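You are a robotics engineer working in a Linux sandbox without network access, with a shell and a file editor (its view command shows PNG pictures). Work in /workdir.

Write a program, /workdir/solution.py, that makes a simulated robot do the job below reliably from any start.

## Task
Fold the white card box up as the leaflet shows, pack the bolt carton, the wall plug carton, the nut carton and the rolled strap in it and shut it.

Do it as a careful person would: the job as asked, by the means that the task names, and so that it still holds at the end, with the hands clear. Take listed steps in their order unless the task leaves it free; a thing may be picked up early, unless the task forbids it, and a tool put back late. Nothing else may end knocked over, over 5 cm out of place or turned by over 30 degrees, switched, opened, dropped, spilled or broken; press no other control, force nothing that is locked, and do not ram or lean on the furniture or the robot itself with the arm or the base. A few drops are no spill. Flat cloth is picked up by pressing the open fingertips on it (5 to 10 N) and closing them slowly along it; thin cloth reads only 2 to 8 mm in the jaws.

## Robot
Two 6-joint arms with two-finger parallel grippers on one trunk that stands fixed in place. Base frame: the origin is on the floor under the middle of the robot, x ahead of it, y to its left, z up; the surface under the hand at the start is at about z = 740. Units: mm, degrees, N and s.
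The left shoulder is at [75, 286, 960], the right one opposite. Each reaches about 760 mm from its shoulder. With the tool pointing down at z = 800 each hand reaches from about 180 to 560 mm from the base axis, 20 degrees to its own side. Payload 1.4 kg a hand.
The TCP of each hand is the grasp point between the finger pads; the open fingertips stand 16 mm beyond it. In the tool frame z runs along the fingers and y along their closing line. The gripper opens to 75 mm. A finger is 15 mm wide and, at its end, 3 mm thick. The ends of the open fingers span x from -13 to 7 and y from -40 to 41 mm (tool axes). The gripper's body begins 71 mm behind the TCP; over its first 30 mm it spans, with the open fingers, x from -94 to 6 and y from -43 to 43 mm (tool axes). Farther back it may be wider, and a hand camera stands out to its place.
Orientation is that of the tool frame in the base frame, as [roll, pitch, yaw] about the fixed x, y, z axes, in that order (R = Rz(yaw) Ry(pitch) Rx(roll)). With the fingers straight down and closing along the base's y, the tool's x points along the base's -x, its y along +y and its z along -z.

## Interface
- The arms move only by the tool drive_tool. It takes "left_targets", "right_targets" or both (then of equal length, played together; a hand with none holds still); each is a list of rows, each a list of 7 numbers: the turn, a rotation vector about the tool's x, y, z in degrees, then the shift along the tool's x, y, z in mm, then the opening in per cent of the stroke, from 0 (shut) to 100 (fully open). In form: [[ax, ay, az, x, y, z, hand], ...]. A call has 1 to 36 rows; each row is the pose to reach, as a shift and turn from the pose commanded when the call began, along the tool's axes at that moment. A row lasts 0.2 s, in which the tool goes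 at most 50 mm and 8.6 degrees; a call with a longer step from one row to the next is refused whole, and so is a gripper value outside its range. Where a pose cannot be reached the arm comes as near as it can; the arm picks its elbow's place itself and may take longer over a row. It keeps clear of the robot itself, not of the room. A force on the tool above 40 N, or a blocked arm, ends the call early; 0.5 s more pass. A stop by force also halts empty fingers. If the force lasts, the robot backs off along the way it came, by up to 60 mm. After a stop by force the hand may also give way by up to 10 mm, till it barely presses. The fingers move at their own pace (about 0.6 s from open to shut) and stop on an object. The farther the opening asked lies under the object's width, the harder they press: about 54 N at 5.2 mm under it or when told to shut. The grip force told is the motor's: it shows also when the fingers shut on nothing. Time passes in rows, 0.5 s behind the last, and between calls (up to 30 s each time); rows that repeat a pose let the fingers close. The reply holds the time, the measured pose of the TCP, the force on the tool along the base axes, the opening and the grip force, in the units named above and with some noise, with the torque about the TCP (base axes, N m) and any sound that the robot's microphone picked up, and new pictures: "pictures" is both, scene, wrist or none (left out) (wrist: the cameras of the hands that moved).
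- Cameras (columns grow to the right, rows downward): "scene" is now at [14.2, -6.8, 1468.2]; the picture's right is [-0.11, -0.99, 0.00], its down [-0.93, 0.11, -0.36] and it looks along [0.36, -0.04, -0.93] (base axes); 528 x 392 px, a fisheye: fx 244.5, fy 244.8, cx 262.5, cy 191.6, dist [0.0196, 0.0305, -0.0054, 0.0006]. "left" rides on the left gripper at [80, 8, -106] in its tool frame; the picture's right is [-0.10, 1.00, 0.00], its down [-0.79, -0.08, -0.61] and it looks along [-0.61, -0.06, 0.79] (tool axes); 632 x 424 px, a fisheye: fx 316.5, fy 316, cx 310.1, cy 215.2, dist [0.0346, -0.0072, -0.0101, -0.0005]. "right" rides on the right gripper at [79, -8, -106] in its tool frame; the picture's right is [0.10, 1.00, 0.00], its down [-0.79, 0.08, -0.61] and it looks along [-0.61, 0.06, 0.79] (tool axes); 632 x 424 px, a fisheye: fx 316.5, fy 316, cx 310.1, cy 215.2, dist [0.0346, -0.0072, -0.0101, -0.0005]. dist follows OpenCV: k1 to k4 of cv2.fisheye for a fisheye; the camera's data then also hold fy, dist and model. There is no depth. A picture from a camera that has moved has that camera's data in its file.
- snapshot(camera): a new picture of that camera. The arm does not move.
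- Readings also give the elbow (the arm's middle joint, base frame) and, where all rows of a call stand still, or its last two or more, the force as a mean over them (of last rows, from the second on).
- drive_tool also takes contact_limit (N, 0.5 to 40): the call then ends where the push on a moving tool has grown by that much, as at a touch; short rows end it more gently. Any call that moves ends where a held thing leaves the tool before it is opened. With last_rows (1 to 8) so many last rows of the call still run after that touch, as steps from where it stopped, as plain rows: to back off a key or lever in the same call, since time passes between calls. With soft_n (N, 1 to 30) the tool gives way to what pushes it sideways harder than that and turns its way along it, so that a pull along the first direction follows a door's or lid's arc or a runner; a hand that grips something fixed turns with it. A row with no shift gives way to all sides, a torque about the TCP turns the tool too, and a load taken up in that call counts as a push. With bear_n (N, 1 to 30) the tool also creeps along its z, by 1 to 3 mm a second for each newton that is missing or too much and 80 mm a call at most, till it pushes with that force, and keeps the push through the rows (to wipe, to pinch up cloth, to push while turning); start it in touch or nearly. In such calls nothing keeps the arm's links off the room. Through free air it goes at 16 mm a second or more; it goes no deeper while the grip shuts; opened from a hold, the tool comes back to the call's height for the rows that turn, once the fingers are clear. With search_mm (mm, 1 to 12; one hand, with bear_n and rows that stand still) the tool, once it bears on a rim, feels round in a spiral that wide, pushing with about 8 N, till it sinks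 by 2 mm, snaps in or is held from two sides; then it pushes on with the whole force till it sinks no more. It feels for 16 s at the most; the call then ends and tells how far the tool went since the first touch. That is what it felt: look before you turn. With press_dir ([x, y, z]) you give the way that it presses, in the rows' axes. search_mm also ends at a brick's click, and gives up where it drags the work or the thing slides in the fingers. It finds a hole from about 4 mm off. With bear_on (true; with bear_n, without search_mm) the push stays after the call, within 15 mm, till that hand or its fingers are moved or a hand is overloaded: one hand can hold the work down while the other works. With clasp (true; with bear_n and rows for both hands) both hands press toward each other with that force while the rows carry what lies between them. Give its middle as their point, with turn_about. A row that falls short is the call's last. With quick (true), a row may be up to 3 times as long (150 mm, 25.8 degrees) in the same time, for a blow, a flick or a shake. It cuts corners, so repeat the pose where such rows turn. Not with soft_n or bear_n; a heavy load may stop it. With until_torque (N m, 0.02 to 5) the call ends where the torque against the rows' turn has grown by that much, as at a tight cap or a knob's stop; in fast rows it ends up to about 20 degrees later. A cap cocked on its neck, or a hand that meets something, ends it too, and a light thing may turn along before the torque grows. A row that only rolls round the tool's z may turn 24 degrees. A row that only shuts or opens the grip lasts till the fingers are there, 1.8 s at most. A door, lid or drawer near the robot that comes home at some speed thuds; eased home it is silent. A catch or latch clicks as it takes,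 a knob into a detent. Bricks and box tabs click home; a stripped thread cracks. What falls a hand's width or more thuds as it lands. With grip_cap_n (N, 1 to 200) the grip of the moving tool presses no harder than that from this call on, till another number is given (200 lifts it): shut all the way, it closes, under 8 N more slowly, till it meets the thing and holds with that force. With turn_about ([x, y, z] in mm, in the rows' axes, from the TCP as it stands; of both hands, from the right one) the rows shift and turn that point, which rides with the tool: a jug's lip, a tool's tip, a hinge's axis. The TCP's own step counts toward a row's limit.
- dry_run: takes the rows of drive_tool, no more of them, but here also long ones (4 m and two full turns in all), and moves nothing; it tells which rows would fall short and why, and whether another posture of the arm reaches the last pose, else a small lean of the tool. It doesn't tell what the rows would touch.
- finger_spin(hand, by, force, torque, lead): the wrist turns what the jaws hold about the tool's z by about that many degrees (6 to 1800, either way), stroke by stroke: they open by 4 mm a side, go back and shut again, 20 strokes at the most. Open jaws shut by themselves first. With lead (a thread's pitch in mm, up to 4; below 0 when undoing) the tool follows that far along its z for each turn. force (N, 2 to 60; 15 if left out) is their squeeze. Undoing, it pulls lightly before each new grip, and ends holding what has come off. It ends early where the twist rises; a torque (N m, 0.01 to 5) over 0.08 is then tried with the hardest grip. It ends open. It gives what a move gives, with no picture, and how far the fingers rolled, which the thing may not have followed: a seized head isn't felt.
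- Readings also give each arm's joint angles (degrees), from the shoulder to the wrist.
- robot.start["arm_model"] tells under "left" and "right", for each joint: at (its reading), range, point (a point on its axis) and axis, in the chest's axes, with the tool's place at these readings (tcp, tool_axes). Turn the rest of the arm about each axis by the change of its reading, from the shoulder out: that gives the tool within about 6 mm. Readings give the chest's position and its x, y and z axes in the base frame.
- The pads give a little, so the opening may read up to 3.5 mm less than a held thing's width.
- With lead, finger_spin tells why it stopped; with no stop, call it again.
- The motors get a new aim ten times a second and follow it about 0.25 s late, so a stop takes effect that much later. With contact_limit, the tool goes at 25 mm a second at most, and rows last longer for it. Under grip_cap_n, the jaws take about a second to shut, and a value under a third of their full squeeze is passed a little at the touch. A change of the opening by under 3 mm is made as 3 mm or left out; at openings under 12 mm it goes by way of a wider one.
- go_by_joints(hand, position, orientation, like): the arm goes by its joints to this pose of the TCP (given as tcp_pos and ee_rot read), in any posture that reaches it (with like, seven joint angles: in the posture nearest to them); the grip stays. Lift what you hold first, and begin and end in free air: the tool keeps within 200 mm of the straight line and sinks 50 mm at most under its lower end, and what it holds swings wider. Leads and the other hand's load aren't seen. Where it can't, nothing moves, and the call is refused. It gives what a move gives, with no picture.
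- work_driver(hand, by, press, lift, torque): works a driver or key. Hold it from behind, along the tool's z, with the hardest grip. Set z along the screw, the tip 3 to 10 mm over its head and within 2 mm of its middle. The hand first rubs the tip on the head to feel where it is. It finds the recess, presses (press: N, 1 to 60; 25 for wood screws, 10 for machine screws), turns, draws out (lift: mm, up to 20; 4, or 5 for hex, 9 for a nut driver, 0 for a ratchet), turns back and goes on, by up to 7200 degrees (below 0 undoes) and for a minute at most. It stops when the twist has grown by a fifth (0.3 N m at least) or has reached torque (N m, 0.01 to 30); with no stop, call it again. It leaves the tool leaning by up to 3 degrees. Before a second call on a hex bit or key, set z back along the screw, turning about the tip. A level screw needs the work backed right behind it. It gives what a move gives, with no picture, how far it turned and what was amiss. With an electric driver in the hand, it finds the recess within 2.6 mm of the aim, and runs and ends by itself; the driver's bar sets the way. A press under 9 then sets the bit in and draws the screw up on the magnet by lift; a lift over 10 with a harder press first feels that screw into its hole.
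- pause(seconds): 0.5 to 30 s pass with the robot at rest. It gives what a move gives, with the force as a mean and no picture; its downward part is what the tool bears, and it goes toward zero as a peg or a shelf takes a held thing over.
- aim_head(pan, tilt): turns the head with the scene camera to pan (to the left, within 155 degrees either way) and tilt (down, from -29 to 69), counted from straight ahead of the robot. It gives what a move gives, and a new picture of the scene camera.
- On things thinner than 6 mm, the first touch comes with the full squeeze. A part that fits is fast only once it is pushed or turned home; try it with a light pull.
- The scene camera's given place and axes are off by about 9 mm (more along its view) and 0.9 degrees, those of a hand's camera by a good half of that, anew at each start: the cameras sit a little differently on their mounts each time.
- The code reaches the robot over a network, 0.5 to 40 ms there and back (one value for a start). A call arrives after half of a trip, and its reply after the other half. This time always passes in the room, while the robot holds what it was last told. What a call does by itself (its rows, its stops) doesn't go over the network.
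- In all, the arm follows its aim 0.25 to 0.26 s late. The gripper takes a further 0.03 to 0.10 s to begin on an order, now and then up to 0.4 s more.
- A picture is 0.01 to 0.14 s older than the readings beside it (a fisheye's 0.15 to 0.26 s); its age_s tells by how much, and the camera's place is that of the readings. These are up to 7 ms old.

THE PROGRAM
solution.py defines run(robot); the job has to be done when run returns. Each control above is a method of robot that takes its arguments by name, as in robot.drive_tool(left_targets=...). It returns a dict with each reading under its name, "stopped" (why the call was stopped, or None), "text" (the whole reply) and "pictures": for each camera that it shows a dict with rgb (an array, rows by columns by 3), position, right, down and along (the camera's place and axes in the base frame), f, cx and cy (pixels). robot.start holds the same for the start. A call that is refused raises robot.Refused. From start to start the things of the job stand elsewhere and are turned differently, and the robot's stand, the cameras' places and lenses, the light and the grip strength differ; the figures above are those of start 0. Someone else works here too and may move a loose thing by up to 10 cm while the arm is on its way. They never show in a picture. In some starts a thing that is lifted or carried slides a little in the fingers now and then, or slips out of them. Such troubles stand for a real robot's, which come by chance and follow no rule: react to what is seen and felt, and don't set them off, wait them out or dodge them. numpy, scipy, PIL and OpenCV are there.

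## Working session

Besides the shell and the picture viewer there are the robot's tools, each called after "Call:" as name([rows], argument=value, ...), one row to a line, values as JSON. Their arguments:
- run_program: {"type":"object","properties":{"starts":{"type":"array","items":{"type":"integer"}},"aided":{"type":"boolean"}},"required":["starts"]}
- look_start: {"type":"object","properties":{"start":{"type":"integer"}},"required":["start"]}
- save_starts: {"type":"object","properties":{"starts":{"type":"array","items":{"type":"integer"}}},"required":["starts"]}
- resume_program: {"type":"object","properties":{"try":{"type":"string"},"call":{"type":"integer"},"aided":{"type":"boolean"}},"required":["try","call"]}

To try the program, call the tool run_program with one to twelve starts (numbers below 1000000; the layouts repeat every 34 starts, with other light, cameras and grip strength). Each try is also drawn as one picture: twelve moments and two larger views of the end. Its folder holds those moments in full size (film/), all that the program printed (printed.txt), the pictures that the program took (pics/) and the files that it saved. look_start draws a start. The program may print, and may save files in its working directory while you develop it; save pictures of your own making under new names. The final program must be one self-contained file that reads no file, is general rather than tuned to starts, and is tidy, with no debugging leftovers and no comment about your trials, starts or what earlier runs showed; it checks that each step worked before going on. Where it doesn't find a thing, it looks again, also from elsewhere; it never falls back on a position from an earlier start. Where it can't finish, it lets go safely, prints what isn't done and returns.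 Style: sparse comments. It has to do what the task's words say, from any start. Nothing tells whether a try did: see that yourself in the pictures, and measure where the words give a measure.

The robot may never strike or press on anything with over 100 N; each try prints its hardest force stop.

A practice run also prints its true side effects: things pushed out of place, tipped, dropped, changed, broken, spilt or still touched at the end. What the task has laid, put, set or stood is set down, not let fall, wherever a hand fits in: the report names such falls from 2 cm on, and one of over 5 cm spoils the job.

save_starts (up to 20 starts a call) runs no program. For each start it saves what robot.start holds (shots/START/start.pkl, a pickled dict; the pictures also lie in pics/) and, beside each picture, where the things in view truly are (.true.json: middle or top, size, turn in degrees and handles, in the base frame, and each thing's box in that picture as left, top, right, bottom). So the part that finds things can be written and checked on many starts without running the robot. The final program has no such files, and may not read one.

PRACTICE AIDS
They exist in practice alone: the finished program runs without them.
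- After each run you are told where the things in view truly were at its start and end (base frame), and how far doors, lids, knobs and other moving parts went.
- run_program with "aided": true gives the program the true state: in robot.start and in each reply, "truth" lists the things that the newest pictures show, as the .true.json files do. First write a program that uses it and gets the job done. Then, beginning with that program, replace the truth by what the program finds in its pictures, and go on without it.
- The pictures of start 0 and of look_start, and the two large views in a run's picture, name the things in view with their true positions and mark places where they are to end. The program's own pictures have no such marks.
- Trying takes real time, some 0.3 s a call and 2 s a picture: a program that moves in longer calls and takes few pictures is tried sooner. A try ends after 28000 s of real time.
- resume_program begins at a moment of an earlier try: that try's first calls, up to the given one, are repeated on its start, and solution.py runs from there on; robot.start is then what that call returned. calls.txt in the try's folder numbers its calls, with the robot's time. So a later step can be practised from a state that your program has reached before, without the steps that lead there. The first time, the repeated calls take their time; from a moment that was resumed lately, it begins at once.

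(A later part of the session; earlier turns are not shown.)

```bash
cd /workdir && ls dev && cat dev/base.py dev/model.py
```

```text
arm.py
base.py
bel0.pkl
cal.pkl
devbot.py
devlib.py
exp0.py
exp1.py
exp10.py
exp11.py
exp12.py
exp13.py
exp14.py
exp15.py
exp16.py
exp17.py
exp18.py
exp2.py
exp3.py
exp4.py
exp5.py
exp6.py
exp7.py
exp8.py
exp9.py
fake.py
fits0.pkl
hsearch.py
layouts.pkl
lg.py
lib1.py
lib2.py
mk.sh
model.py
plan.py
show.py
sight.py
t_arm.py
t_cal.py
t_cal2.py
t_cal3.py
t_fit0.py
t_fr.py
t_fr2.py
t_grip.py
t_h1.py
t_k.py
t_kin.py
t_lay.py
t_p1.py
t_p2.py
t_r1.py
t_reach.py
t_rect.py
t_v1.py
t_v2.py
vt.py
import re
import numpy as np
import cv2
from scipy.ndimage import map_coordinates
from scipy.spatial.distance import cdist
from scipy.spatial.transform import Rotation as Rot

HANDS = ('left', 'right')
DOWN = np.diag([-1.0, 1.0, -1.0])


def unit(v):
    v = np.asarray(v, float)
    return v / np.linalg.norm(v)


def rot(v):
    """Rotation matrix of a rotation vector in degrees."""
    return cv2.Rodrigues(np.radians(np.asarray(v, float)))[0]


def rotvec(R):
    return Rot.from_matrix(R[:3, :3]).as_rotvec(degrees=True)


def rx(a):
    return rot([a, 0, 0])


def ry(a):
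    return rot([0, a, 0])


def rz(a):
    return rot([0, 0, a])


def pose(p=(0, 0, 0), R=np.eye(3)):
    T = np.eye(4)
    T[:3, :3], T[:3, 3] = R, p
    return T


def inv(T):
    return pose(-T[:3, :3].T @ T[:3, 3], T[:3, :3].T)


def apply(T, p):
    return np.asarray(p, float) @ T[:3, :3].T + T[:3, 3]


def turn(point, axis, angle):
    R = rot(np.asarray(axis, float) * angle)
    return pose(point - R @ point, R)


def blend(A, B, t):
    return pose(A[:3, 3] + t * (B[:3, 3] - A[:3, 3]), A[:3, :3] @ rot(t * rotvec(A[:3, :3].T @ B[:3, :3])))


def read_pose(r, h):
    return pose(r[h + '_tcp_pos'], Rot.from_euler('xyz', r[h + '_ee_rot'], degrees=True).as_matrix())


class Chain:
    """Kinematics of one arm in the base frame."""

    def __init__(self, start, h):
        m = start['arm_model'][h]
        k = [i for i, r in enumerate(m['range']) if r[1] > r[0]]
        self.k = k
        chest = np.round(np.array(start['chest position']) / 10) * 10
        self.at = np.array(m['at'])[k]
        self.lo, self.hi = np.array(m['range'])[k].T
        self.point = np.array(m['point'])[k] + chest
        self.axis = np.array([unit(a) for a in np.array(m['axis'])[k]])
        self.tool = pose(m['tcp'] + chest, Rot.from_matrix(np.array(m['tool_axes']).T).as_matrix())

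    def fk(self, q):
        T, pts, axes = np.eye(4), [], []
        for p, a, d in zip(self.point, self.axis, q - self.at):
            pts.append(apply(T, p))
            axes.append(T[:3, :3] @ a)
            T = T @ turn(p, a, d)
        return T @ self.tool, np.array(pts), np.array(axes)

    def ik(self, goal, q, steps=40):
        q = np.array(q, float)
        for _ in range(steps):
            T, pts, axes = self.fk(q)
            e = np.r_[goal[:3, 3] - T[:3, 3], 3 * rotvec(goal[:3, :3] @ T[:3, :3].T)]
            if np.abs(e).max() < 0.05:
                break
            J = np.vstack([np.radians(np.cross(axes, T[:3, 3] - pts)).T, 3 * axes.T])
            dq = np.linalg.solve(J.T @ J + 0.01 * np.eye(6), J.T @ e)
            q = np.clip(q + dq * min(1, 25 / np.abs(dq).max()), self.lo, self.hi)
        return q, np.linalg.norm(e)


class Camera:
    """Fisheye camera; T is its pose in whatever frame the points are given in."""

    def __init__(self, pic):
        self.rgb = pic.get('rgb')
        self.f = np.array([pic['f'], pic.get('fy', pic['f'])])
        self.c = np.array([pic['cx'], pic['cy']])
        self.k = np.array(pic.get('dist', [0, 0, 0, 0]), float)
        R = np.array([pic['right'], pic['down'], pic['along']], float).T
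        self.T = pose(pic['position'], Rot.from_matrix(R).as_matrix())

    def warp(self, t):
        t2 = t * t
        return t * (1 + t2 * (self.k[0] + t2 * (self.k[1] + t2 * (self.k[2] + t2 * self.k[3]))))

    def pixel(self, q):
        r = np.hypot(q[..., 0], q[..., 1]) + 1e-9
        t = np.minimum(np.arctan2(r, q[..., 2]), 1.5)
        return q[..., :2] * (self.warp(t) / r)[..., None] * self.f + self.c

    def project(self, p, T=None):
        return self.pixel(apply(inv(self.T if T is None else T), p))

    def ray(self, uv):
        d = (np.asarray(uv, float) - self.c) / self.f
        td = np.linalg.norm(d, axis=-1) + 1e-9
        t = td.copy()
        for _ in range(8):
            t = t * td / self.warp(t)
        return np.concatenate([d * (np.sin(t) / td)[..., None], np.cos(t)[..., None]], -1)

    def on_plane(self, uv, z, T=None):
        T = self.T if T is None else T
        d = self.ray(uv) @ T[:3, :3].T
        return T[:3, 3] + d * ((z - T[2, 3]) / d[..., 2])[..., None]


# The blank, in its own frame: origin under the middle of the floor, x across, y toward the lid.
CARD = 3.0


def mirrored(half):
    return half + [(-x, y) for x, y in half[::-1]]


def make_panels():
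    """name: (parent, point on the crease, crease axis, outline)"""
    p = {'floor': (None, (0, 0), (1, 0), mirrored([(101.5, -76.5), (101.5, 76.5)])),
         'wall': ('floor', (0, -76.6), (-1, 0), mirrored([(98, -129.6), (98, -76.6)])),
         'top': ('wall', (0, -129.6), (-1, 0), mirrored([(98, -136.3), (98, -129.6)])),
         'inner': ('top', (0, -136.3), (-1, 0), mirrored([(40, -187.5), (41, -190), (73, -190), (74, -187.5),
                                                          (96, -187.5), (98, -136.3)])),
         'back': ('floor', (0, 76.6), (1, 0), mirrored([(98, 76.6), (98, 129.9)])),
         'lid': ('back', (0, 129.9), (1, 0), mirrored([(97, 129.9), (97, 273)])),
         'flap': ('lid', (0, 273), (1, 0), mirrored([(93, 273), (81, 318)]))}
    for s, end in ((-1, 'near'), (1, 'far')):
        def shape(points, t=1):
            points = [(s * x, t * y) for x, y in points]
            return points[::s * t]
        p[end + ' side'] = ('floor', (s * 101.5, 0), (0, -s),
                            shape([(101.5, -74), (154.5, -74), (154.5, 74), (101.5, 74)]))
        for t, which in ((-1, 'front'), (1, 'back')):
            p[f'{end} {which} ear'] = (end + ' side', (0, t * 73.2), (t, 0),
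                                       shape([(104, 73.2), (153, 73.2), (153, 113), (143, 132), (104, 132)], t))
        p[end + ' wing'] = ('lid', (s * 97, 0), (0, -s),
                            shape([(97, 135), (110, 139), (122, 150), (133, 166), (142, 186), (142, 249), (97, 266)]))
    return {k: (parent, np.r_[at, CARD / 2], np.r_[axis, 0.0], np.array(outline, float))
            for k, (parent, at, axis, outline) in p.items()}


PANELS = make_panels()


def unfold(frame, angles):
    """Pose of each panel: it takes points of the flat blank to where they now are."""
    poses = {}
    for name, (parent, at, axis, _) in PANELS.items():
        poses[name] = frame if parent is None else poses[parent] @ turn(at, axis, angles.get(name, 0))
    return poses


def outline_distance(outline, p):
    """Distance of plane points from a polygon, negative inside."""
    a, d = outline, np.roll(outline, -1, 0) - outline
    w = p[:, None] - a
    t = np.clip((w * d).sum(2) / (d * d).sum(1), 0, 1)
    gap = np.linalg.norm(w - t[..., None] * d, axis=2).min(1)
    spans = (w[..., 1] >= 0) != (w[..., 1] >= d[:, 1])
    beyond = (w[..., 0] * d[:, 1] - w[..., 1] * d[:, 0]) * d[:, 1] < 0
    return np.where((spans & beyond).sum(1) % 2, -gap, gap)


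def beads(capsules):
    """Rows of x, y, z, radius along capsules."""
    return np.vstack([np.c_[np.linspace(a, b, n), np.linspace(*np.broadcast_to(r, 2), n)]
                      for a, b, r in capsules for n in [int(np.linalg.norm(np.subtract(b, a)) / np.min(r) / 0.8) + 2]])


def hand_beads(opening):
    parts = [((x, -32, z), (x, 32, z), 12) for x in (-84, -64, -44, -24, -5) for z in (-82, -93)]
    parts += [((-44, 0, -110), (-44, 0, -150), 31), ((-10, 0, -112), (75, 0, -122), 11), ((88, -6, -118), (88, 6, -118), 20)]
    for s in (-1, 1):
        for z, back in ((14, -5), (8, -10), (1, -15), (-7, -20), (-16, -25), (-26, -32), (-37, -42), (-48, -55), (-60, -80)):
            r = 1.5 + 0.125 * (16 - z)
            y = s * (opening / 2 + r)
            parts.append(((7 - r, y, z), (back + r, y, z), r))
    return beads(parts)


def arm_beads(chain, q, opening):
    """Spheres that fill the arm and the hand, in the base frame."""
    T, p, axis = chain.fk(q)
    along = rot(13.7 * axis[2]) @ unit(p[3] - p[2])
    knee = p[3] - 195 * along
    arm = beads([(p[0], p[1], 45), (p[1], p[2], 34), (p[2], knee, 46), (knee, p[3], 28), (p[2], p[3], 28),
                 (p[3] - 6 * axis[3], p[3] + 6 * axis[3], 35), (p[3], p[4], 30), (p[4] - 45 * axis[4], p[4] + 35 * axis[4], 35)])
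    hand = hand_beads(opening)
    return np.vstack([arm, np.c_[apply(T, hand[:, :3]), hand[:, 3]]])


def bead_gap(a, b):
    return (cdist(a[:, :3], b[:, :3]) - a[:, 3:] - b[:, 3]).min()


def card_gaps(balls, poses):
    """Least clearance between the spheres and each panel."""
    gaps = {}
    for name, T in poses.items():
        p = apply(inv(T), balls[:, :3])
        side = np.maximum(outline_distance(PANELS[name][3], p[:, :2]), 0)
        gaps[name] = (np.hypot(side, np.maximum(np.abs(p[:, 2] - CARD / 2) - CARD / 2, 0)) - balls[:, 3]).min()
    return gaps
```

```bash
cd /workdir && cat dev/arm.py dev/devbot.py
```

```text
class Failed(Exception):
    pass


UP = np.array([0.0, 0.0, 1.0])
TIP = np.array([0.0, 0.0, 16.0])
STROKE = 75.0
SOFT = np.array([0.19, 0.19, 0.19, 2.3, 3.0, 5.7])  # give of the motors, degrees per N m
FLEX = np.array([0.1, 0.08, 0.05, 0.6, 0.6, 0.8])  # give beyond the motors, which no reading shows
DRAG = np.array([0.1, 0.38, 0.33, 0.5, 0.5, 0.4])  # lag from friction, degrees
PLAY = np.array([0.11, 0.08, 0.03, 0.1, 0.1, 0.12])


def aim(lean, heading, camera):
    """Tool axes: leaning from straight down toward heading, with the camera's side toward the azimuth `camera`."""
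    return rot(rz(heading) @ [0, -lean, 0]) @ rz(camera - 180) @ DOWN


def place(p, R, point=TIP):
    """Tool pose that puts its `point` at p."""
    return pose(np.asarray(p, float) - R @ point, R)


class Arm:
    """One arm. Poses given to it are true ones; `zero` holds the errors of its joint readings."""

    def __init__(self, bot, h):
        self.bot, self.h = bot, h
        self.chain = Chain(bot.now, h)
        self.zero = np.zeros(6)
        self.opening = min(STROKE, bot.now[h + '_opening'])
        self.point = TIP
        self.resync()

    def resync(self):
        self.cmd, self.push, self.drag = read_pose(self.bot.now, self.h), np.zeros(3), np.zeros(6)
        self.aimed = self.joints
        self.goal = self.tool

    @property
    def readings(self):
        return np.array(self.bot.now[self.h + '_joint angles'])[self.chain.k]

    def sag(self, q, push, point):
        """How far the joints lie from their readings, and the torque that the push takes."""
        T, pts, axes = self.chain.fk(q)
        weight = np.cross(axes, apply(T, [-20, 0, -110]) - pts)[:, 2] * -0.008
        torque = np.cross(axes, apply(T, point) - pts) @ push / 1000
        return self.zero + FLEX * (weight - torque) - PLAY * self.drag / DRAG, torque

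    @property
    def joints(self):
        return self.readings + self.sag(self.readings, self.push, self.point)[0]

    @property
    def tool(self):
        return self.chain.fk(self.joints)[0] @ inv(self.chain.fk(self.readings)[0]) @ read_pose(self.bot.now, self.h)

    @property
    def force(self):
        return np.array(self.bot.now[self.h + '_wrist_force'])

    def solve(self, T):
        """Joint angles for a pose, or None."""
        x, y = T[:2, 3] - self.chain.point[0, :2]
        swing = np.degrees(np.arctan2(y, x)) * np.sign(self.chain.axis[0, 2])
        for roll in (0, 80, -80):
            q, miss = self.chain.ik(T, [swing, 40, 90, 40, 90, roll], 60)
            if miss < 0.5:
                return q

    def rows(self, path, openings, forces, point, step):
        """Commands that lead through the poses, allowing for the joints' give and friction."""
        rows, q = [], self.aimed
        was = self.goal, self.opening, self.push
        worst, other = np.full(3, 999.), self.bot.other(self).beads()
        for now in zip(path, openings, forces):
            D = inv(was[0]) @ now[0]
            n = int(max(np.linalg.norm(D[:3, 3]) / step, np.linalg.norm(rotvec(D)) / 7)) + 1
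            for t in np.arange(1, n + 1) / n:
                T, gap, F = blend(was[0], now[0], t), was[1] + t * (now[1] - was[1]), was[2] + t * (now[2] - was[2])
                before, (q, miss) = q, self.chain.ik(T, q)
                if miss > 2:
                    raise Failed(f'the {self.h} arm cannot reach {T[:3, 3].round()} {q}')
                worst = np.minimum(worst, [q[2], bead_gap(arm_beads(self.chain, q, gap), other), min((q - self.chain.lo).min(), (self.chain.hi - q).min())])
                self.drag = np.clip(self.drag + 4 * (q - before), -DRAG, DRAG)
                sag, torque = self.sag(q, F, point)
                rows.append((self.chain.fk(np.clip(q - sag + SOFT * torque + self.drag, self.chain.lo, self.chain.hi))[0], gap))
            was = now
        self.aimed = q
        if (worst < [33, 20, 2]).any(): print('   LOW elbow, gap, limit', self.h, worst, q)
        return rows

    def move(self, path, opening=None, force=(0, 0, 0), point=TIP, step=35, still=0, **options):
        """Drives through the poses, leaning on the joints so as to push with `force` at `point` there."""
        path = path if isinstance(path, list) else [path]
        if np.ndim(opening) == 0 and opening is not None:
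            self.opening = opening
        openings = np.broadcast_to(self.opening if opening is None else opening, len(path))
        forces = np.broadcast_to(np.asarray(force, float), (len(path), 3))
        rows = self.rows(path, openings, forces, point, step)
        rows += rows[-1:] * still
        self.goal, self.push, self.point = path[-1], forces[-1], point
        return self.send(rows, **options)

    def send(self, rows, carrying=False, **options):
        """Plays commanded poses. A stop lets both arms go slack, so the other one is set to work again."""
        while rows:
            part, last = [], self.cmd
            for G, gap in rows:
                D = inv(last) @ G
                n = int(max(np.linalg.norm(D[:3, 3]) / 48, np.linalg.norm(rotvec(D)) / 8.3)) + 1
                part += [(blend(last, G, (i + 1) / n), gap) for i in range(n)]
                last = G
            part, rows = part[:36], part[36:]
            targets = [[*rotvec(E), *E[:3, 3], float(np.clip(100 * gap / STROKE, 0, 100))]
                       for G, gap in part for E in [inv(self.cmd) @ G]]
            reply = self.bot.call('drive_tool', **{self.h + '_targets': targets}, **options)
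            self.cmd, self.opening = part[-1]
            if reply['stopped']:
                print('   STOP', self.h, reply['stopped'][:70])
                other = self.bot.other(self)
                held = other.cmd
                self.cmd, other.cmd = read_pose(reply, self.h), read_pose(reply, other.h)
                if other.push.any():
                    other.send([(held, other.opening)] * 2)
                row = re.search(r'row (\d+)', reply['stopped'])
                if carrying or 'held thing' not in reply['stopped'] or not row:
                    self.resync()
                    return False
                rows = part[int(row[1]) - 1:] + rows
        return True

    def grip(self, opening, still=3, **options):
        return self.move(self.goal, opening, self.push, self.point, still=still, **options)

    def error(self):
        T = self.tool
        return np.r_[apply(self.goal, self.point) - apply(T, self.point), rotvec(self.goal @ inv(T))]

    def beads(self):
        return arm_beads(self.chain, self.joints, self.opening)


import pickle, os, copy
np.set_printoptions(suppress=True, linewidth=190, precision=1)
DQ = {'left': np.array([-0.06, -0.1, 0.12, 0.46, 0.74, -0.88]), 'right': np.array([0.3, -0.02, -0.09, -0.62, 1.02, -1.68])}
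SHORT = {'left side': 'near side', 'right side': 'far side', 'left front ear': 'near front ear', 'right front ear': 'far front ear', 'left back ear': 'near back ear', 'right back ear': 'far back ear', 'front wall': 'wall', 'wall top': 'top', 'inner wall': 'inner', 'back wall': 'back', 'lid': 'lid', 'lid flap': 'flap', 'left lid wing': 'near wing', 'right lid wing': 'far wing'}
class Bot:
    def __init__(s, robot, start=0):
        s.robot = robot; s.n = 0; s.log = []
        s.now = dict(robot.start)
        s0 = pickle.load(open(f'/workdir/shots/{start}/start.pkl', 'rb'))
        s.now['arm_model'] = s0['arm_model']; s.now['chest position'] = s0['chest position']
        s.left, s.right = Arm(s, 'left'), Arm(s, 'right')
        s.ang = {}; s.B = np.eye(4); s.things = {}
        for a in (s.left, s.right): a.zero = DQ[a.h]; a.resync()
    def resume(s, run, n):
        st = pickle.load(open(f'/workdir/runs/{run}/state.pkl', 'rb'))
        s.n = n; s.B, s.ang = st[n]['B'], st[n]['ang']; s.now.update(st[n]['now'])
        for a in (s.left, s.right): a.__dict__.update(st[n][a.h])
        s.states = {k: v for k, v in st.items() if k <= n}
    states = {}
    def keep(s):
        s.states[s.n] = dict(B=s.B, ang=dict(s.ang), now={k: v for k, v in s.now.items() if k not in ('pictures', 'truth')}, **{a.h: copy.deepcopy({k: v for k, v in a.__dict__.items() if k not in ('bot', 'chain')}) for a in (s.left, s.right)})
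    def mark(s, name):
        s.keep(); print(f'== {name}: call {s.n}')
        pickle.dump(s.states, open('state.pkl', 'wb')); pickle.dump(s.log, open('log.pkl', 'wb'))
    def call(s, name, **k):
        r = getattr(s.robot, name)(**k); s.n += 1
        if name != 'snapshot':
            s.now = {k: v for k, v in s.now.items() if 'mean' not in k}
        s.now.update(r)
        for l in r['text'].split('\n'):
            if 'sound' in l.lower() or 'heard' in l: print('   SOUND', l)
        s.log.append(dict(n=s.n, name=name, args=k, now=dict(s.now, pictures=r.get('pictures') or {}), cmd={a.h: a.cmd for a in (s.left, s.right)}, aimed={a.h: a.aimed for a in (s.left, s.right)}, drag={a.h: a.drag for a in (s.left, s.right)}, push={a.h: a.push for a in (s.left, s.right)}))
        return r
    def look(s, say='', cams=('scene',)):
        new = {}; th = {}; old = s.__dict__.setdefault('shown', dict(s.ang))
        for c in cams:
            for t in s.call('snapshot', camera=c).get('truth', []):
                th[t['name']] = t
                if 'now' in t: new[SHORT.get(t['name'][15:], t['name'])] = t['now']
        s.ang.update(new); s.things.update(th); b = th.get('white card box')
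        if b:
            yaw = b['yaw']
            ax = [t['axis'] for n, t in th.items() if n[15:] in ('front wall', 'back wall', 'lid', 'inner wall')]
            s.B = pose([*b['centre'][:2], 740], rz(yaw))
        ch = {k: v for k, v in new.items() if abs(v - old.get(k, 0)) > 1.5}
        print(f'  [{s.n}] look', say, b and ' '.join(f'{x:.0f}' for x in (*b['centre'], b['yaw'], b['tilt'])), ' '.join(f'{k if " " not in k else "".join(w[0] for w in k.split())}={v:.0f}' for k, v in ch.items())); old.update(ch)
    def say(s, a, what=''):
        point = a.point; T = inv(s.B) @ a.tool
        print(f'  [{s.n}]', a.h[0], what, 'at', apply(T, point), 'want', apply(inv(s.B) @ a.goal, point), 'F', a.force, 'op', s.now[a.h + '_opening'], 'gap', round(bead_gap(s.left.beads(), s.right.beads())))
    def at(s, p, R, point=TIP): return s.B @ place(p, R, point)
    def other(s, a): return s.right if a is s.left else s.left
```

```bash
cd /workdir && cat dev/lib2.py dev/exp18.py dev/exp16.py dev/exp12.py dev/mk.sh dev/fake.py
```

```text
def clearance(b, a, q, opening):
    balls = arm_beads(a.chain, q, opening)
    return np.array([min(card_gaps(balls, unfold(b.B, b.ang)).values()), bead_gap(balls, b.other(a).beads()),
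                     (balls[:, 2] - balls[:, 3]).min() - 740])

def between(q0, q1, step=7):
    return list(np.linspace(q0, q1, int(np.abs(q1 - q0).max() / step) + 2)[1:])

def travel(b, a, T, opening):
    q0, q1 = a.aimed, a.solve(T)
    if q1 is None: raise Failed(f'{a.h} cannot reach {T[:3, 3]}')
    wide = max(opening, a.opening)
    need = np.minimum(np.minimum(clearance(b, a, q0, a.opening), clearance(b, a, q1, opening)) - 3, [12, 30, 10])
    best = None
    for height in (0, 45, 80, 120, 170, 230, 290):
        vias = [a.chain.ik(pose(UP * max(0, 740 + height - apply(G, TIP)[2])) @ G, q)[0] for G, q in ((a.goal, q0), (T, q1))]
        legs = between(q0, vias[0], 3), between(*vias), between(vias[1], q1, 3)
        gaps = [a.opening] * len(legs[0]) + list(np.linspace(a.opening, opening, len(legs[1]))) + [opening] * len(legs[2])
        qs = sum(legs, [])
        short = min((clearance(b, a, q, g) - need).min() for q, g in zip(qs, gaps))
        if best is None or short > best[0]: best = short, qs, gaps, height
        if short >= 0: break
    if best[0] < 0: print('   TIGHT', a.h, best[0], best[3], need)
    a.move([a.chain.fk(q)[0] for q in best[1][:-1]] + [T], best[2], step=45, still=1)

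def hold(b, a, p, R, opening=0, force=22, z=3):
    travel(b, a, b.at([*p, z + 15], R), opening)
    a.move([b.at([*p, z], R)] * 3, force=np.outer([0.1, 0.5, 1], -UP * force), step=8)
    b.say(a, 'hold')

def release(a, dz=20):
    a.move([a.goal, pose([0, 0, dz]) @ a.goal], point=a.point)

def drag(b, a, p, R, B1, force=14):
    hold(b, a, p, R, 75, force)
    T = B1 @ inv(b.B) @ a.goal
    d = unit(T[:3, 3] - a.goal[:3, 3]) * 0.4 * force
    a.move([a.goal, T], force=d - UP * force, step=14, still=1)
    a.move(T, force=-UP * force); release(a); b.B = B1

def radial(s, t): return np.array([s * np.cos(np.radians(t)), 0, np.sin(np.radians(t))])

def catch(b, a, edge, inward, R, P, push=12):
    """poses and forces that set the pad against a flat panel's edge and begin to lift it"""
    p0 = np.array([*(edge - 6 * inward)[:2], -4])
    travel(b, a, b.at([*p0[:2], 14], R, P), 75)
    a.move(b.at(p0, R, P), step=9, point=P, still=1)
    zs = [-4, -4, -4, -3.2, -2.4, -1.6, -0.8, 0, 2, 4, 6]
    return [b.at([*edge[:2], z], R, P) for z in zs], [min(1, 0.5 + 0.5 * i) * push * b.B[:3, :3] @ inward for i in range(len(zs))]

def side_lift(b, a, s, V, R, push=12):
    out = np.array([s, 0, 0.]); hinge = np.array([s * 101.5, V, 1.5]); P = lowtip(R, 75); Rb = b.B[:3, :3]
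    Ts, Fs = catch(b, a, hinge + 53 * out, -out, R, P, push)
    ts = np.arange(14, 51, 6.)
    def T(t, d=0): return b.at(hinge + 53 * radial(s, t) - 4 * UP + d, R, P)
    def F(t): return Rb @ (-push * np.clip((85 - t) / 75, 0, 1) * radial(s, 0.5 * t) + 2 * radial(s, t + 90))
    a.move(Ts + [T(t) for t in ts], force=Fs + [F(t) for t in ts], step=8, point=P, still=2); b.look('', (a.h,))
    a.move([T(t, out * (50 - t) / 3) for t in (40, 28)], point=P, still=1); b.look('rest', (a.h,))

def side_over(b, a, s, V, R, t0, t1=150):
    out = np.array([s, 0, 0.]); hinge = np.array([s * 101.5, V, 1.5])
    Rb = b.B[:3, :3]; sg = np.sign(R[:, 1] @ out)
    def op(t): return np.interp(t, [70, 120], [75, 25])
    def P(t): return np.array([0, sg * op(t) / 2, 16])
    edge = hinge + 53 * radial(s, t0); h = min(16, edge[2] - 1)
    def tip(t):
        w = np.clip((t - 65) / 20, 0, 1)
        return (hinge + 53 * radial(s, t) + R[:, 2] * h / -R[2, 2]) * (1 - w) + w * (hinge + 37 * radial(s, t) + 1.5 * radial(s, t - 90))
    def T(t, d=0): return b.at(tip(t) + d, R, P(t))
    def F(t): return Rb @ (-3 * np.clip((80 - t) / 55, 0, 1) * radial(s, 0.5 * t) + np.interp(t, [t0, 50, 135, 150], [0, 3, 3, 6]) * radial(s, t + 90))
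    travel(b, a, T(t0, 9 * out + (h + 8) * UP), 75)
    ts = np.r_[np.linspace(t0, 136, int((136 - t0) / 7) + 2), np.linspace(138, t1, 7)]
    a.move([T(t0, 9 * out)] + [T(t) for t in ts], [75] + [op(t) for t in ts], force=[F(t0) * 0] + [F(t) for t in ts], step=9, point=P(t1), still=2)
    b.say(a, f'{t1}'); b.call('pause', seconds=5); b.look('', (a.h,))
    ts = (120, 100, 80, 74)
    a.move([T(t) for t in ts], [op(t) for t in ts], still=1); b.look('rest', (a.h,))
    a.move(pose(45 * UP) @ a.goal)

def side(b, a, s):
    name = 'near side' if s < 0 else 'far side'; R = aim(8, 0 if s < 0 else 180, 90)
    for attempt in range(4):
        t0 = b.ang.get(name, 0)
        if t0 > 70: return
        if t0 < 14: side_lift(b, a, s, 5 + 5 * s, R)
        else: side_over(b, a, s, 5 + 5 * s, R, t0)

def ear(b, a, s, t, top=150, wait=8):
    end = 'near' if s < 0 else 'far'; name = f"{end} {'front' if t < 0 else 'back'} ear"
    x, z = np.array([0, s * t, 0.]), np.array([-s, 0, 0.])
    G = place([s * 134, t * (106 if s < 0 else 118), 1.5], np.array([x, np.cross(z, x), z]).T)
    def T(side, angle, up=0): return unfold(b.B, {end + ' side': side, name: angle})[name] @ G @ pose([0, 0, -up])
    s0, t0 = (b.ang[end + ' side'] + 87) / 2, b.ang.get(name, 0)
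    travel(b, a, T(s0, t0, 32), 36)
    a.move(T(s0, t0), still=1); a.grip(0)
    a.move([pose(-1.5 * UP) @ T(86, x) for x in np.linspace(t0, top, 29)], still=2); b.call('pause', seconds=wait)
    a.move([T(s0, x) for x in np.linspace(top, 88, 10)]); a.grip(30)
    a.move(T(s0, 88, 35), still=1); b.look('rest', (a.h,))

def front_point(wall, curl, r):
    """Point on the outer face of the front panels, r along them from the floor's crease."""
    name = 'wall' if r < 53 else 'inner'
    return apply(unfold(np.eye(4), {'wall': wall, 'top': curl / 2, 'inner': curl / 2})[name], [0, -76.6 - r, 0])

def front_lift(b, a, U=-20, lean=16, push=10, rise=77):
    R = aim(lean, 90, 180); P = lowtip(R, 75); Rb = b.B[:3, :3]; inward = np.array([0, 1., 0])
    Ts, Fs = catch(b, a, np.array([U, -187.5, 0]), inward, R, P, push)
    def at(h): return np.array([U, -187.5 + 1.25 * (111 - np.sqrt(111 ** 2 - h ** 2)), h])
    hs = np.arange(14, rise + 1, 7.)
    a.move(Ts + [b.at(at(h), R, P) for h in hs], force=Fs + [Rb @ (inward * push * (1 - 0.6 * h / rise) + UP * 1.5 * h / rise) for h in hs], step=9, point=P, still=5)
    b.look('up', (a.h,))
    a.move([b.at(at(0.7 * rise) - 8 * inward, R, P), b.at(at(0.5 * rise) - 25 * inward, R, P)], point=P, still=1); b.look('lifted', (a.h,))

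def lowtip(R, opening):
    P = np.array([0, opening / 2, 16.])
    Q = P * [1, -1, 1]
    return P if (R @ P)[2] < (R @ Q)[2] else Q

def front_pose(wall, top, inner): return unfold(np.eye(4), dict(wall=wall, top=top, inner=inner))['inner']

def front_crease(b, a, U=-20, tilt=45, bend=92):
    G = place([U, -187.5 + 18, 1.5], rx(90) @ aim(tilt, 0, 180))
    R = (front_pose(42, 5, 5) @ G)[:3, :3]; P = lowtip(R, 36); slope = rx(-52) @ [0, 1, 0]
    w0 = b.ang['wall']
    def edge(w, c): return apply(front_pose(w, c / 2, c / 2), [U, -187.5, 0])
    p0 = edge(w0, 0) + 18 * slope
    travel(b, a, b.at(p0 + [0, -30, 25], R, P), 36)
    a.move([b.at(p0 + [0, -14, 0], R, P)] + [b.at(edge(w, 10 * (w - w0) / (42 - w0)) + 18 * slope, R, P) for w in np.linspace(w0, 42, 5)], point=P, step=12)
    b.look('under', (a.h,))
    a.move([b.B @ front_pose(42, 5, 5) @ G @ pose([0, np.sign(P[1]) * -(g - 3) / 2, 0]) for g in (24, 12, 3, 3)], [24, 12, 3, 0], still=2); b.say(a, 'pinched'); b.look('', (a.h,))
    a.move([b.B @ front_pose(np.interp(t, [0, 0.6], [42, 4]), 5, 5 + t * (bend - 5)) @ G for t in np.linspace(0, 1, 14)], still=2)
    b.call('pause', seconds=3); b.say(a, 'bent'); b.look('bent', (a.h,))
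    T = b.B @ front_pose(15, 0, 0.62 * bend) @ G
    a.move(T, still=1); a.grip(30); a.move(T @ pose([0, 0, -35])); b.look('creased', (a.h,))

def roll_plan(b, U, tilt, w0, t0, i0, end_lean=2):
    """poses, openings, forces"""
    plan = []
    def add(A, lean, gap, corner, push, down):
        R = rx(lean) @ aim(tilt * np.clip((52 - lean) / 35, 0, 1) * (gap > 0), 0, 180)
        P = np.array([5 * np.clip((52 - lean) / 10, 0, 1) * (gap > 0), gap / 2 + corner, 16])
        plan.append((b.at(A + [U, 0, 0], R, P), gap, b.B[:3, :3] @ [0, push, -down]))
    for wall in np.linspace(w0, 86, 11):
        lean = np.interp(wall, [30, 70], [46, 52]); f = np.interp(wall, [w0, 45], [1, 3.5])
        A = front_point(wall, 0, 52.9) + 9 * rx(-max(wall, 104 - lean)) @ [0, 1, 0]
        add(A, lean, 0, 3, f * np.sin(np.radians(wall)) + 1, -f * np.cos(np.radians(wall)))
    add(front_point(85, 0, 52) , 52, 8, 3, 2, 0)
    #      wall, top, inner, r, push, down
    keys = np.array([(84, t0, i0, 0, 2, 0), (82, t0 + 3, i0 + 12, 20, 2, 1), (82, 8, i0 + 22, 38, 2, 2), (82, 13, 88, 39, 2, 3), (86, 22, 112, 39, 2, 4), (90, 55, 105, 39, 2, 3), (90, 90, 90, 39, 1, 1)], float)
    for j, (k0, k1) in enumerate(zip(keys, keys[1:])):
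        n = int(max(np.abs(k1 - k0)[:3].max(), (k1 - k0)[:3].sum(), (k1 - k0)[3] * 1.3) / 7) + 1
        for t in np.arange(j > 0, n + 1) / n:
            wall, top, inner, r, push, down = k0 + t * (k1 - k0)
            A = apply(front_pose(wall, top, inner), [0, -136.3 - r, 0]); B = front_point(wall, 0, 42)
            lean = np.clip(np.degrees(np.arctan2(*(A - B)[:0:-1])), end_lean, 52); y = rx(lean) @ [0, 1, 0]
            corner = np.interp(wall + top + inner + lean, [170, 190], [3, 0])
            gap = (A - (B if lean > end_lean + 0.1 else front_point(wall, 0, 52.9))) @ y - corner
            add(A, lean, gap, corner, push, down)
    return plan

def play(a, plan, **k):
    Ts, gaps, Fs = zip(*plan)
    a.move(list(Ts), list(gaps), force=list(Fs), step=14, **k)

def roll(b, Rt, talk=True):
    plan = roll_plan(b, -15, 42, b.ang['wall'], b.ang['top'], b.ang['inner'])
    T0 = plan[0][0]
    travel(b, Rt, pose(b.B[:3, :3] @ [0, -40, 12]) @ T0, 0); Rt.move(pose(b.B[:3, :3] @ [0, -12, 0]) @ T0)
    cuts = [0, 11, 17] + list(range(21, len(plan), 4)) + [len(plan)] if talk else [0, len(plan)]
    for i, j in zip(cuts, cuts[1:]):
        play(Rt, plan[i:j], still=1)
        T = inv(b.B) @ Rt.tool; g = b.now['right_opening']; G = inv(b.B) @ Rt.goal
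        print(j, 'tip', apply(T, [0, g / 2, 16])[1:], apply(G, [0, Rt.opening / 2, 16])[1:], 'F', Rt.force[1:], 'op', g, round(Rt.opening), b.now['right_grasp_force'])
        b.look('', ('right',))
def run(robot):
    b = Bot(robot); L, Rt = b.left, b.right
    b.resume('036_start0', 135); L.resync()
    T = Rt.tool; Rt.goal = T.copy()
    release(L); R = aim(25, -90, 135)
    travel(b, L, b.at([58, -72, 80], R), 0)
    for f in (5, 15, 25, 32):
        L.move([b.at([58, -72, 58], R)] * 2, force=-UP * f, step=8, still=3); b.say(L); b.look('', ('right',))
    b.mark('E')
    Rt.move(Rt.goal, 13, still=3); b.say(L); b.look('', ('right', ))
    release(L); b.look('', ('right',))
    Rt.grip(20); b.look('', ('right', 'left'))
    b.mark('end')
FAKE = {'lifted': {'wall': 14, 'top': 0, 'inner': 0}, 'up': {'wall': 35, 'top': 12, 'inner': 12}, 'creased': dict(wall=17, top=0, inner=53), 'under': dict(wall=42, top=5, inner=5)}
def run(robot):
    b = Bot(robot); L, Rt = b.left, b.right
    b.resume('025_start0', 18)
    side(b, L, -1)
    travel(b, L, b.at([130, 40, 110], aim(0, 0, 90)), 75)
    b.mark('near')
    side(b, L, 1)
    travel(b, L, b.at([100, 90, 110], aim(0, 0, 120)), 36); b.mark('sides')
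    release(Rt); hold(b, Rt, [10, -174], aim(48, 75, 165)); b.look('held', ('left',))
    for s, t in ((1, 1), (1, -1), (-1, 1), (-1, -1)):
        ear(b, L, s, t, 152, 4)
    b.mark('ears')
    release(Rt); travel(b, Rt, b.at([-20, -200, 60], aim(16, 90, 180)), 75)
    hold(b, L, [-15, 22], aim(22, -90, 180), 0, 20); b.look('held', ('right',)); b.mark('held')
    front_lift(b, Rt); b.mark('lifted')
    front_crease(b, Rt); b.mark('creased')
    roll(b, Rt); b.mark('curled')
    Rt.grip(4); print(b.now['right_opening']); b.look('', ('right', 'left'))
    Rt.grip(30); Rt.move(Rt.goal @ pose([0, 0, -70]), still=1); b.look('', ('right', 'left'))
    b.mark('rolled')

def run(robot):
    b = Bot(robot); L, Rt = b.left, b.right
    b.B = pose([452.4, 74.2, 740], rz(-4)); B1 = pose([395, 245, 740], rz(0))
    for k in range(3):
        drag(b, L, [0, 0], aim(0, 0, 180 - 45 * k), B1)
        L.move(pose(50 * UP) @ L.goal, still=1); b.look('drag', ('left',))
        if np.linalg.norm(b.B[:3, 3] - B1[:3, 3]) < 8: break
    travel(b, L, b.at([-130, 30, 90], aim(0, 0, 90)), 75)
    hold(b, Rt, [-5, -57], aim(54, 77, 170)); b.look('held', ('left',)); b.mark('held')
    side(b, L, -1)
    travel(b, L, b.at([130, 40, 110], aim(0, 0, 90)), 75)
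    b.mark('near')
    side(b, L, 1)
    travel(b, L, b.at([100, 90, 110], aim(0, 0, 120)), 36); b.mark('sides')
    release(Rt); hold(b, Rt, [20, -172], aim(45, 75, 165)); b.look('held', ('left',))
    for s, t in ((1, 1), (1, -1), (-1, 1), (-1, -1)):
        print('ear', s, t); ear(b, L, s, t)
    b.look('', ('scene',)); b.mark('ears')
#!/bin/sh
cd /workdir; cat dev/base.py dev/model.py dev/arm.py dev/devbot.py "$@" > solution.py
"""Kinematic stand-in for the robot, to check reach offline."""
import sys,pickle,os,numpy as np
sys.path.insert(0,'/workdir')
import solution as S
from scipy.spatial.transform import Rotation as Rot
class Fake:
    class Refused(Exception): pass
    def __init__(s,n=0):
        s.start=pickle.load(open(f'/workdir/shots/{n}/start.pkl','rb')); s.r=dict(s.start); s.r['text']=''; s.r['pictures']={}; s.r['stopped']=None
        s.ch={h:S.Chain(s.start,h) for h in S.HANDS}; s.q={h:s.ch[h].at for h in S.HANDS}; s.cmd={h:S.read_pose(s.r,h) for h in S.HANDS}
        s.r['truth']=[dict(name='white card box',centre=[400,245,741],yaw=0,tilt=0)]
    def drive_tool(s,**k):
        for h in S.HANDS:
            rows=k.get(h+'_targets')
            if not rows: continue
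            assert len(rows)<=36,len(rows)
            A=s.cmd[h]
            for w in rows:
                T=A@S.pose(w[3:6],S.rot(w[:3])); s.q[h],e=s.ch[h].ik(T,s.q[h])
            s.cmd[h]=T; s.r=dict(s.r)
            s.r[h+'_tcp_pos']=T[:3,3]; s.r[h+'_ee_rot']=Rot.from_matrix(T[:3,:3]).as_euler('xyz',degrees=True); s.r[h+'_joint angles']=np.insert(s.q[h],2,0)
        return s.r
    def __getattr__(s,n): return lambda **k:s.r
if __name__=='__main__':
    os.makedirs('/tmp/fk',exist_ok=True); os.chdir('/tmp/fk')
    F=Fake(); old=S.Bot.resume
    def res(b,run,n):
        old(b,run,n)
        for a in (b.left,b.right): F.cmd[a.h]=a.cmd; F.q[a.h]=a.readings
        F.r.update(b.now); F.r['pictures']={}
        F.r['truth']=[dict(name='white card box',centre=[*b.B[:2,3],741],yaw=np.degrees(np.arctan2(b.B[1,0],b.B[0,0])),tilt=0)]
    S.Bot.resume=res
    oldlook=S.Bot.look
    def look(b,say='',cams=()):
        import inspect
        f=inspect.stack()[1]; l=f.frame.f_locals
        if f.function in ('side_lift','side_over'): b.ang['near side' if l['s']<0 else 'far side']=24 if f.function=='side_lift' else 86
        if f.function=='ear': b.ang[l['name']]=88
        b.ang.update(getattr(S,'FAKE',{}).get(say,{}))
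    S.Bot.look=look
    if len(sys.argv)<2: S.Bot.say=lambda *a,**k:None
    S.run(F)
```

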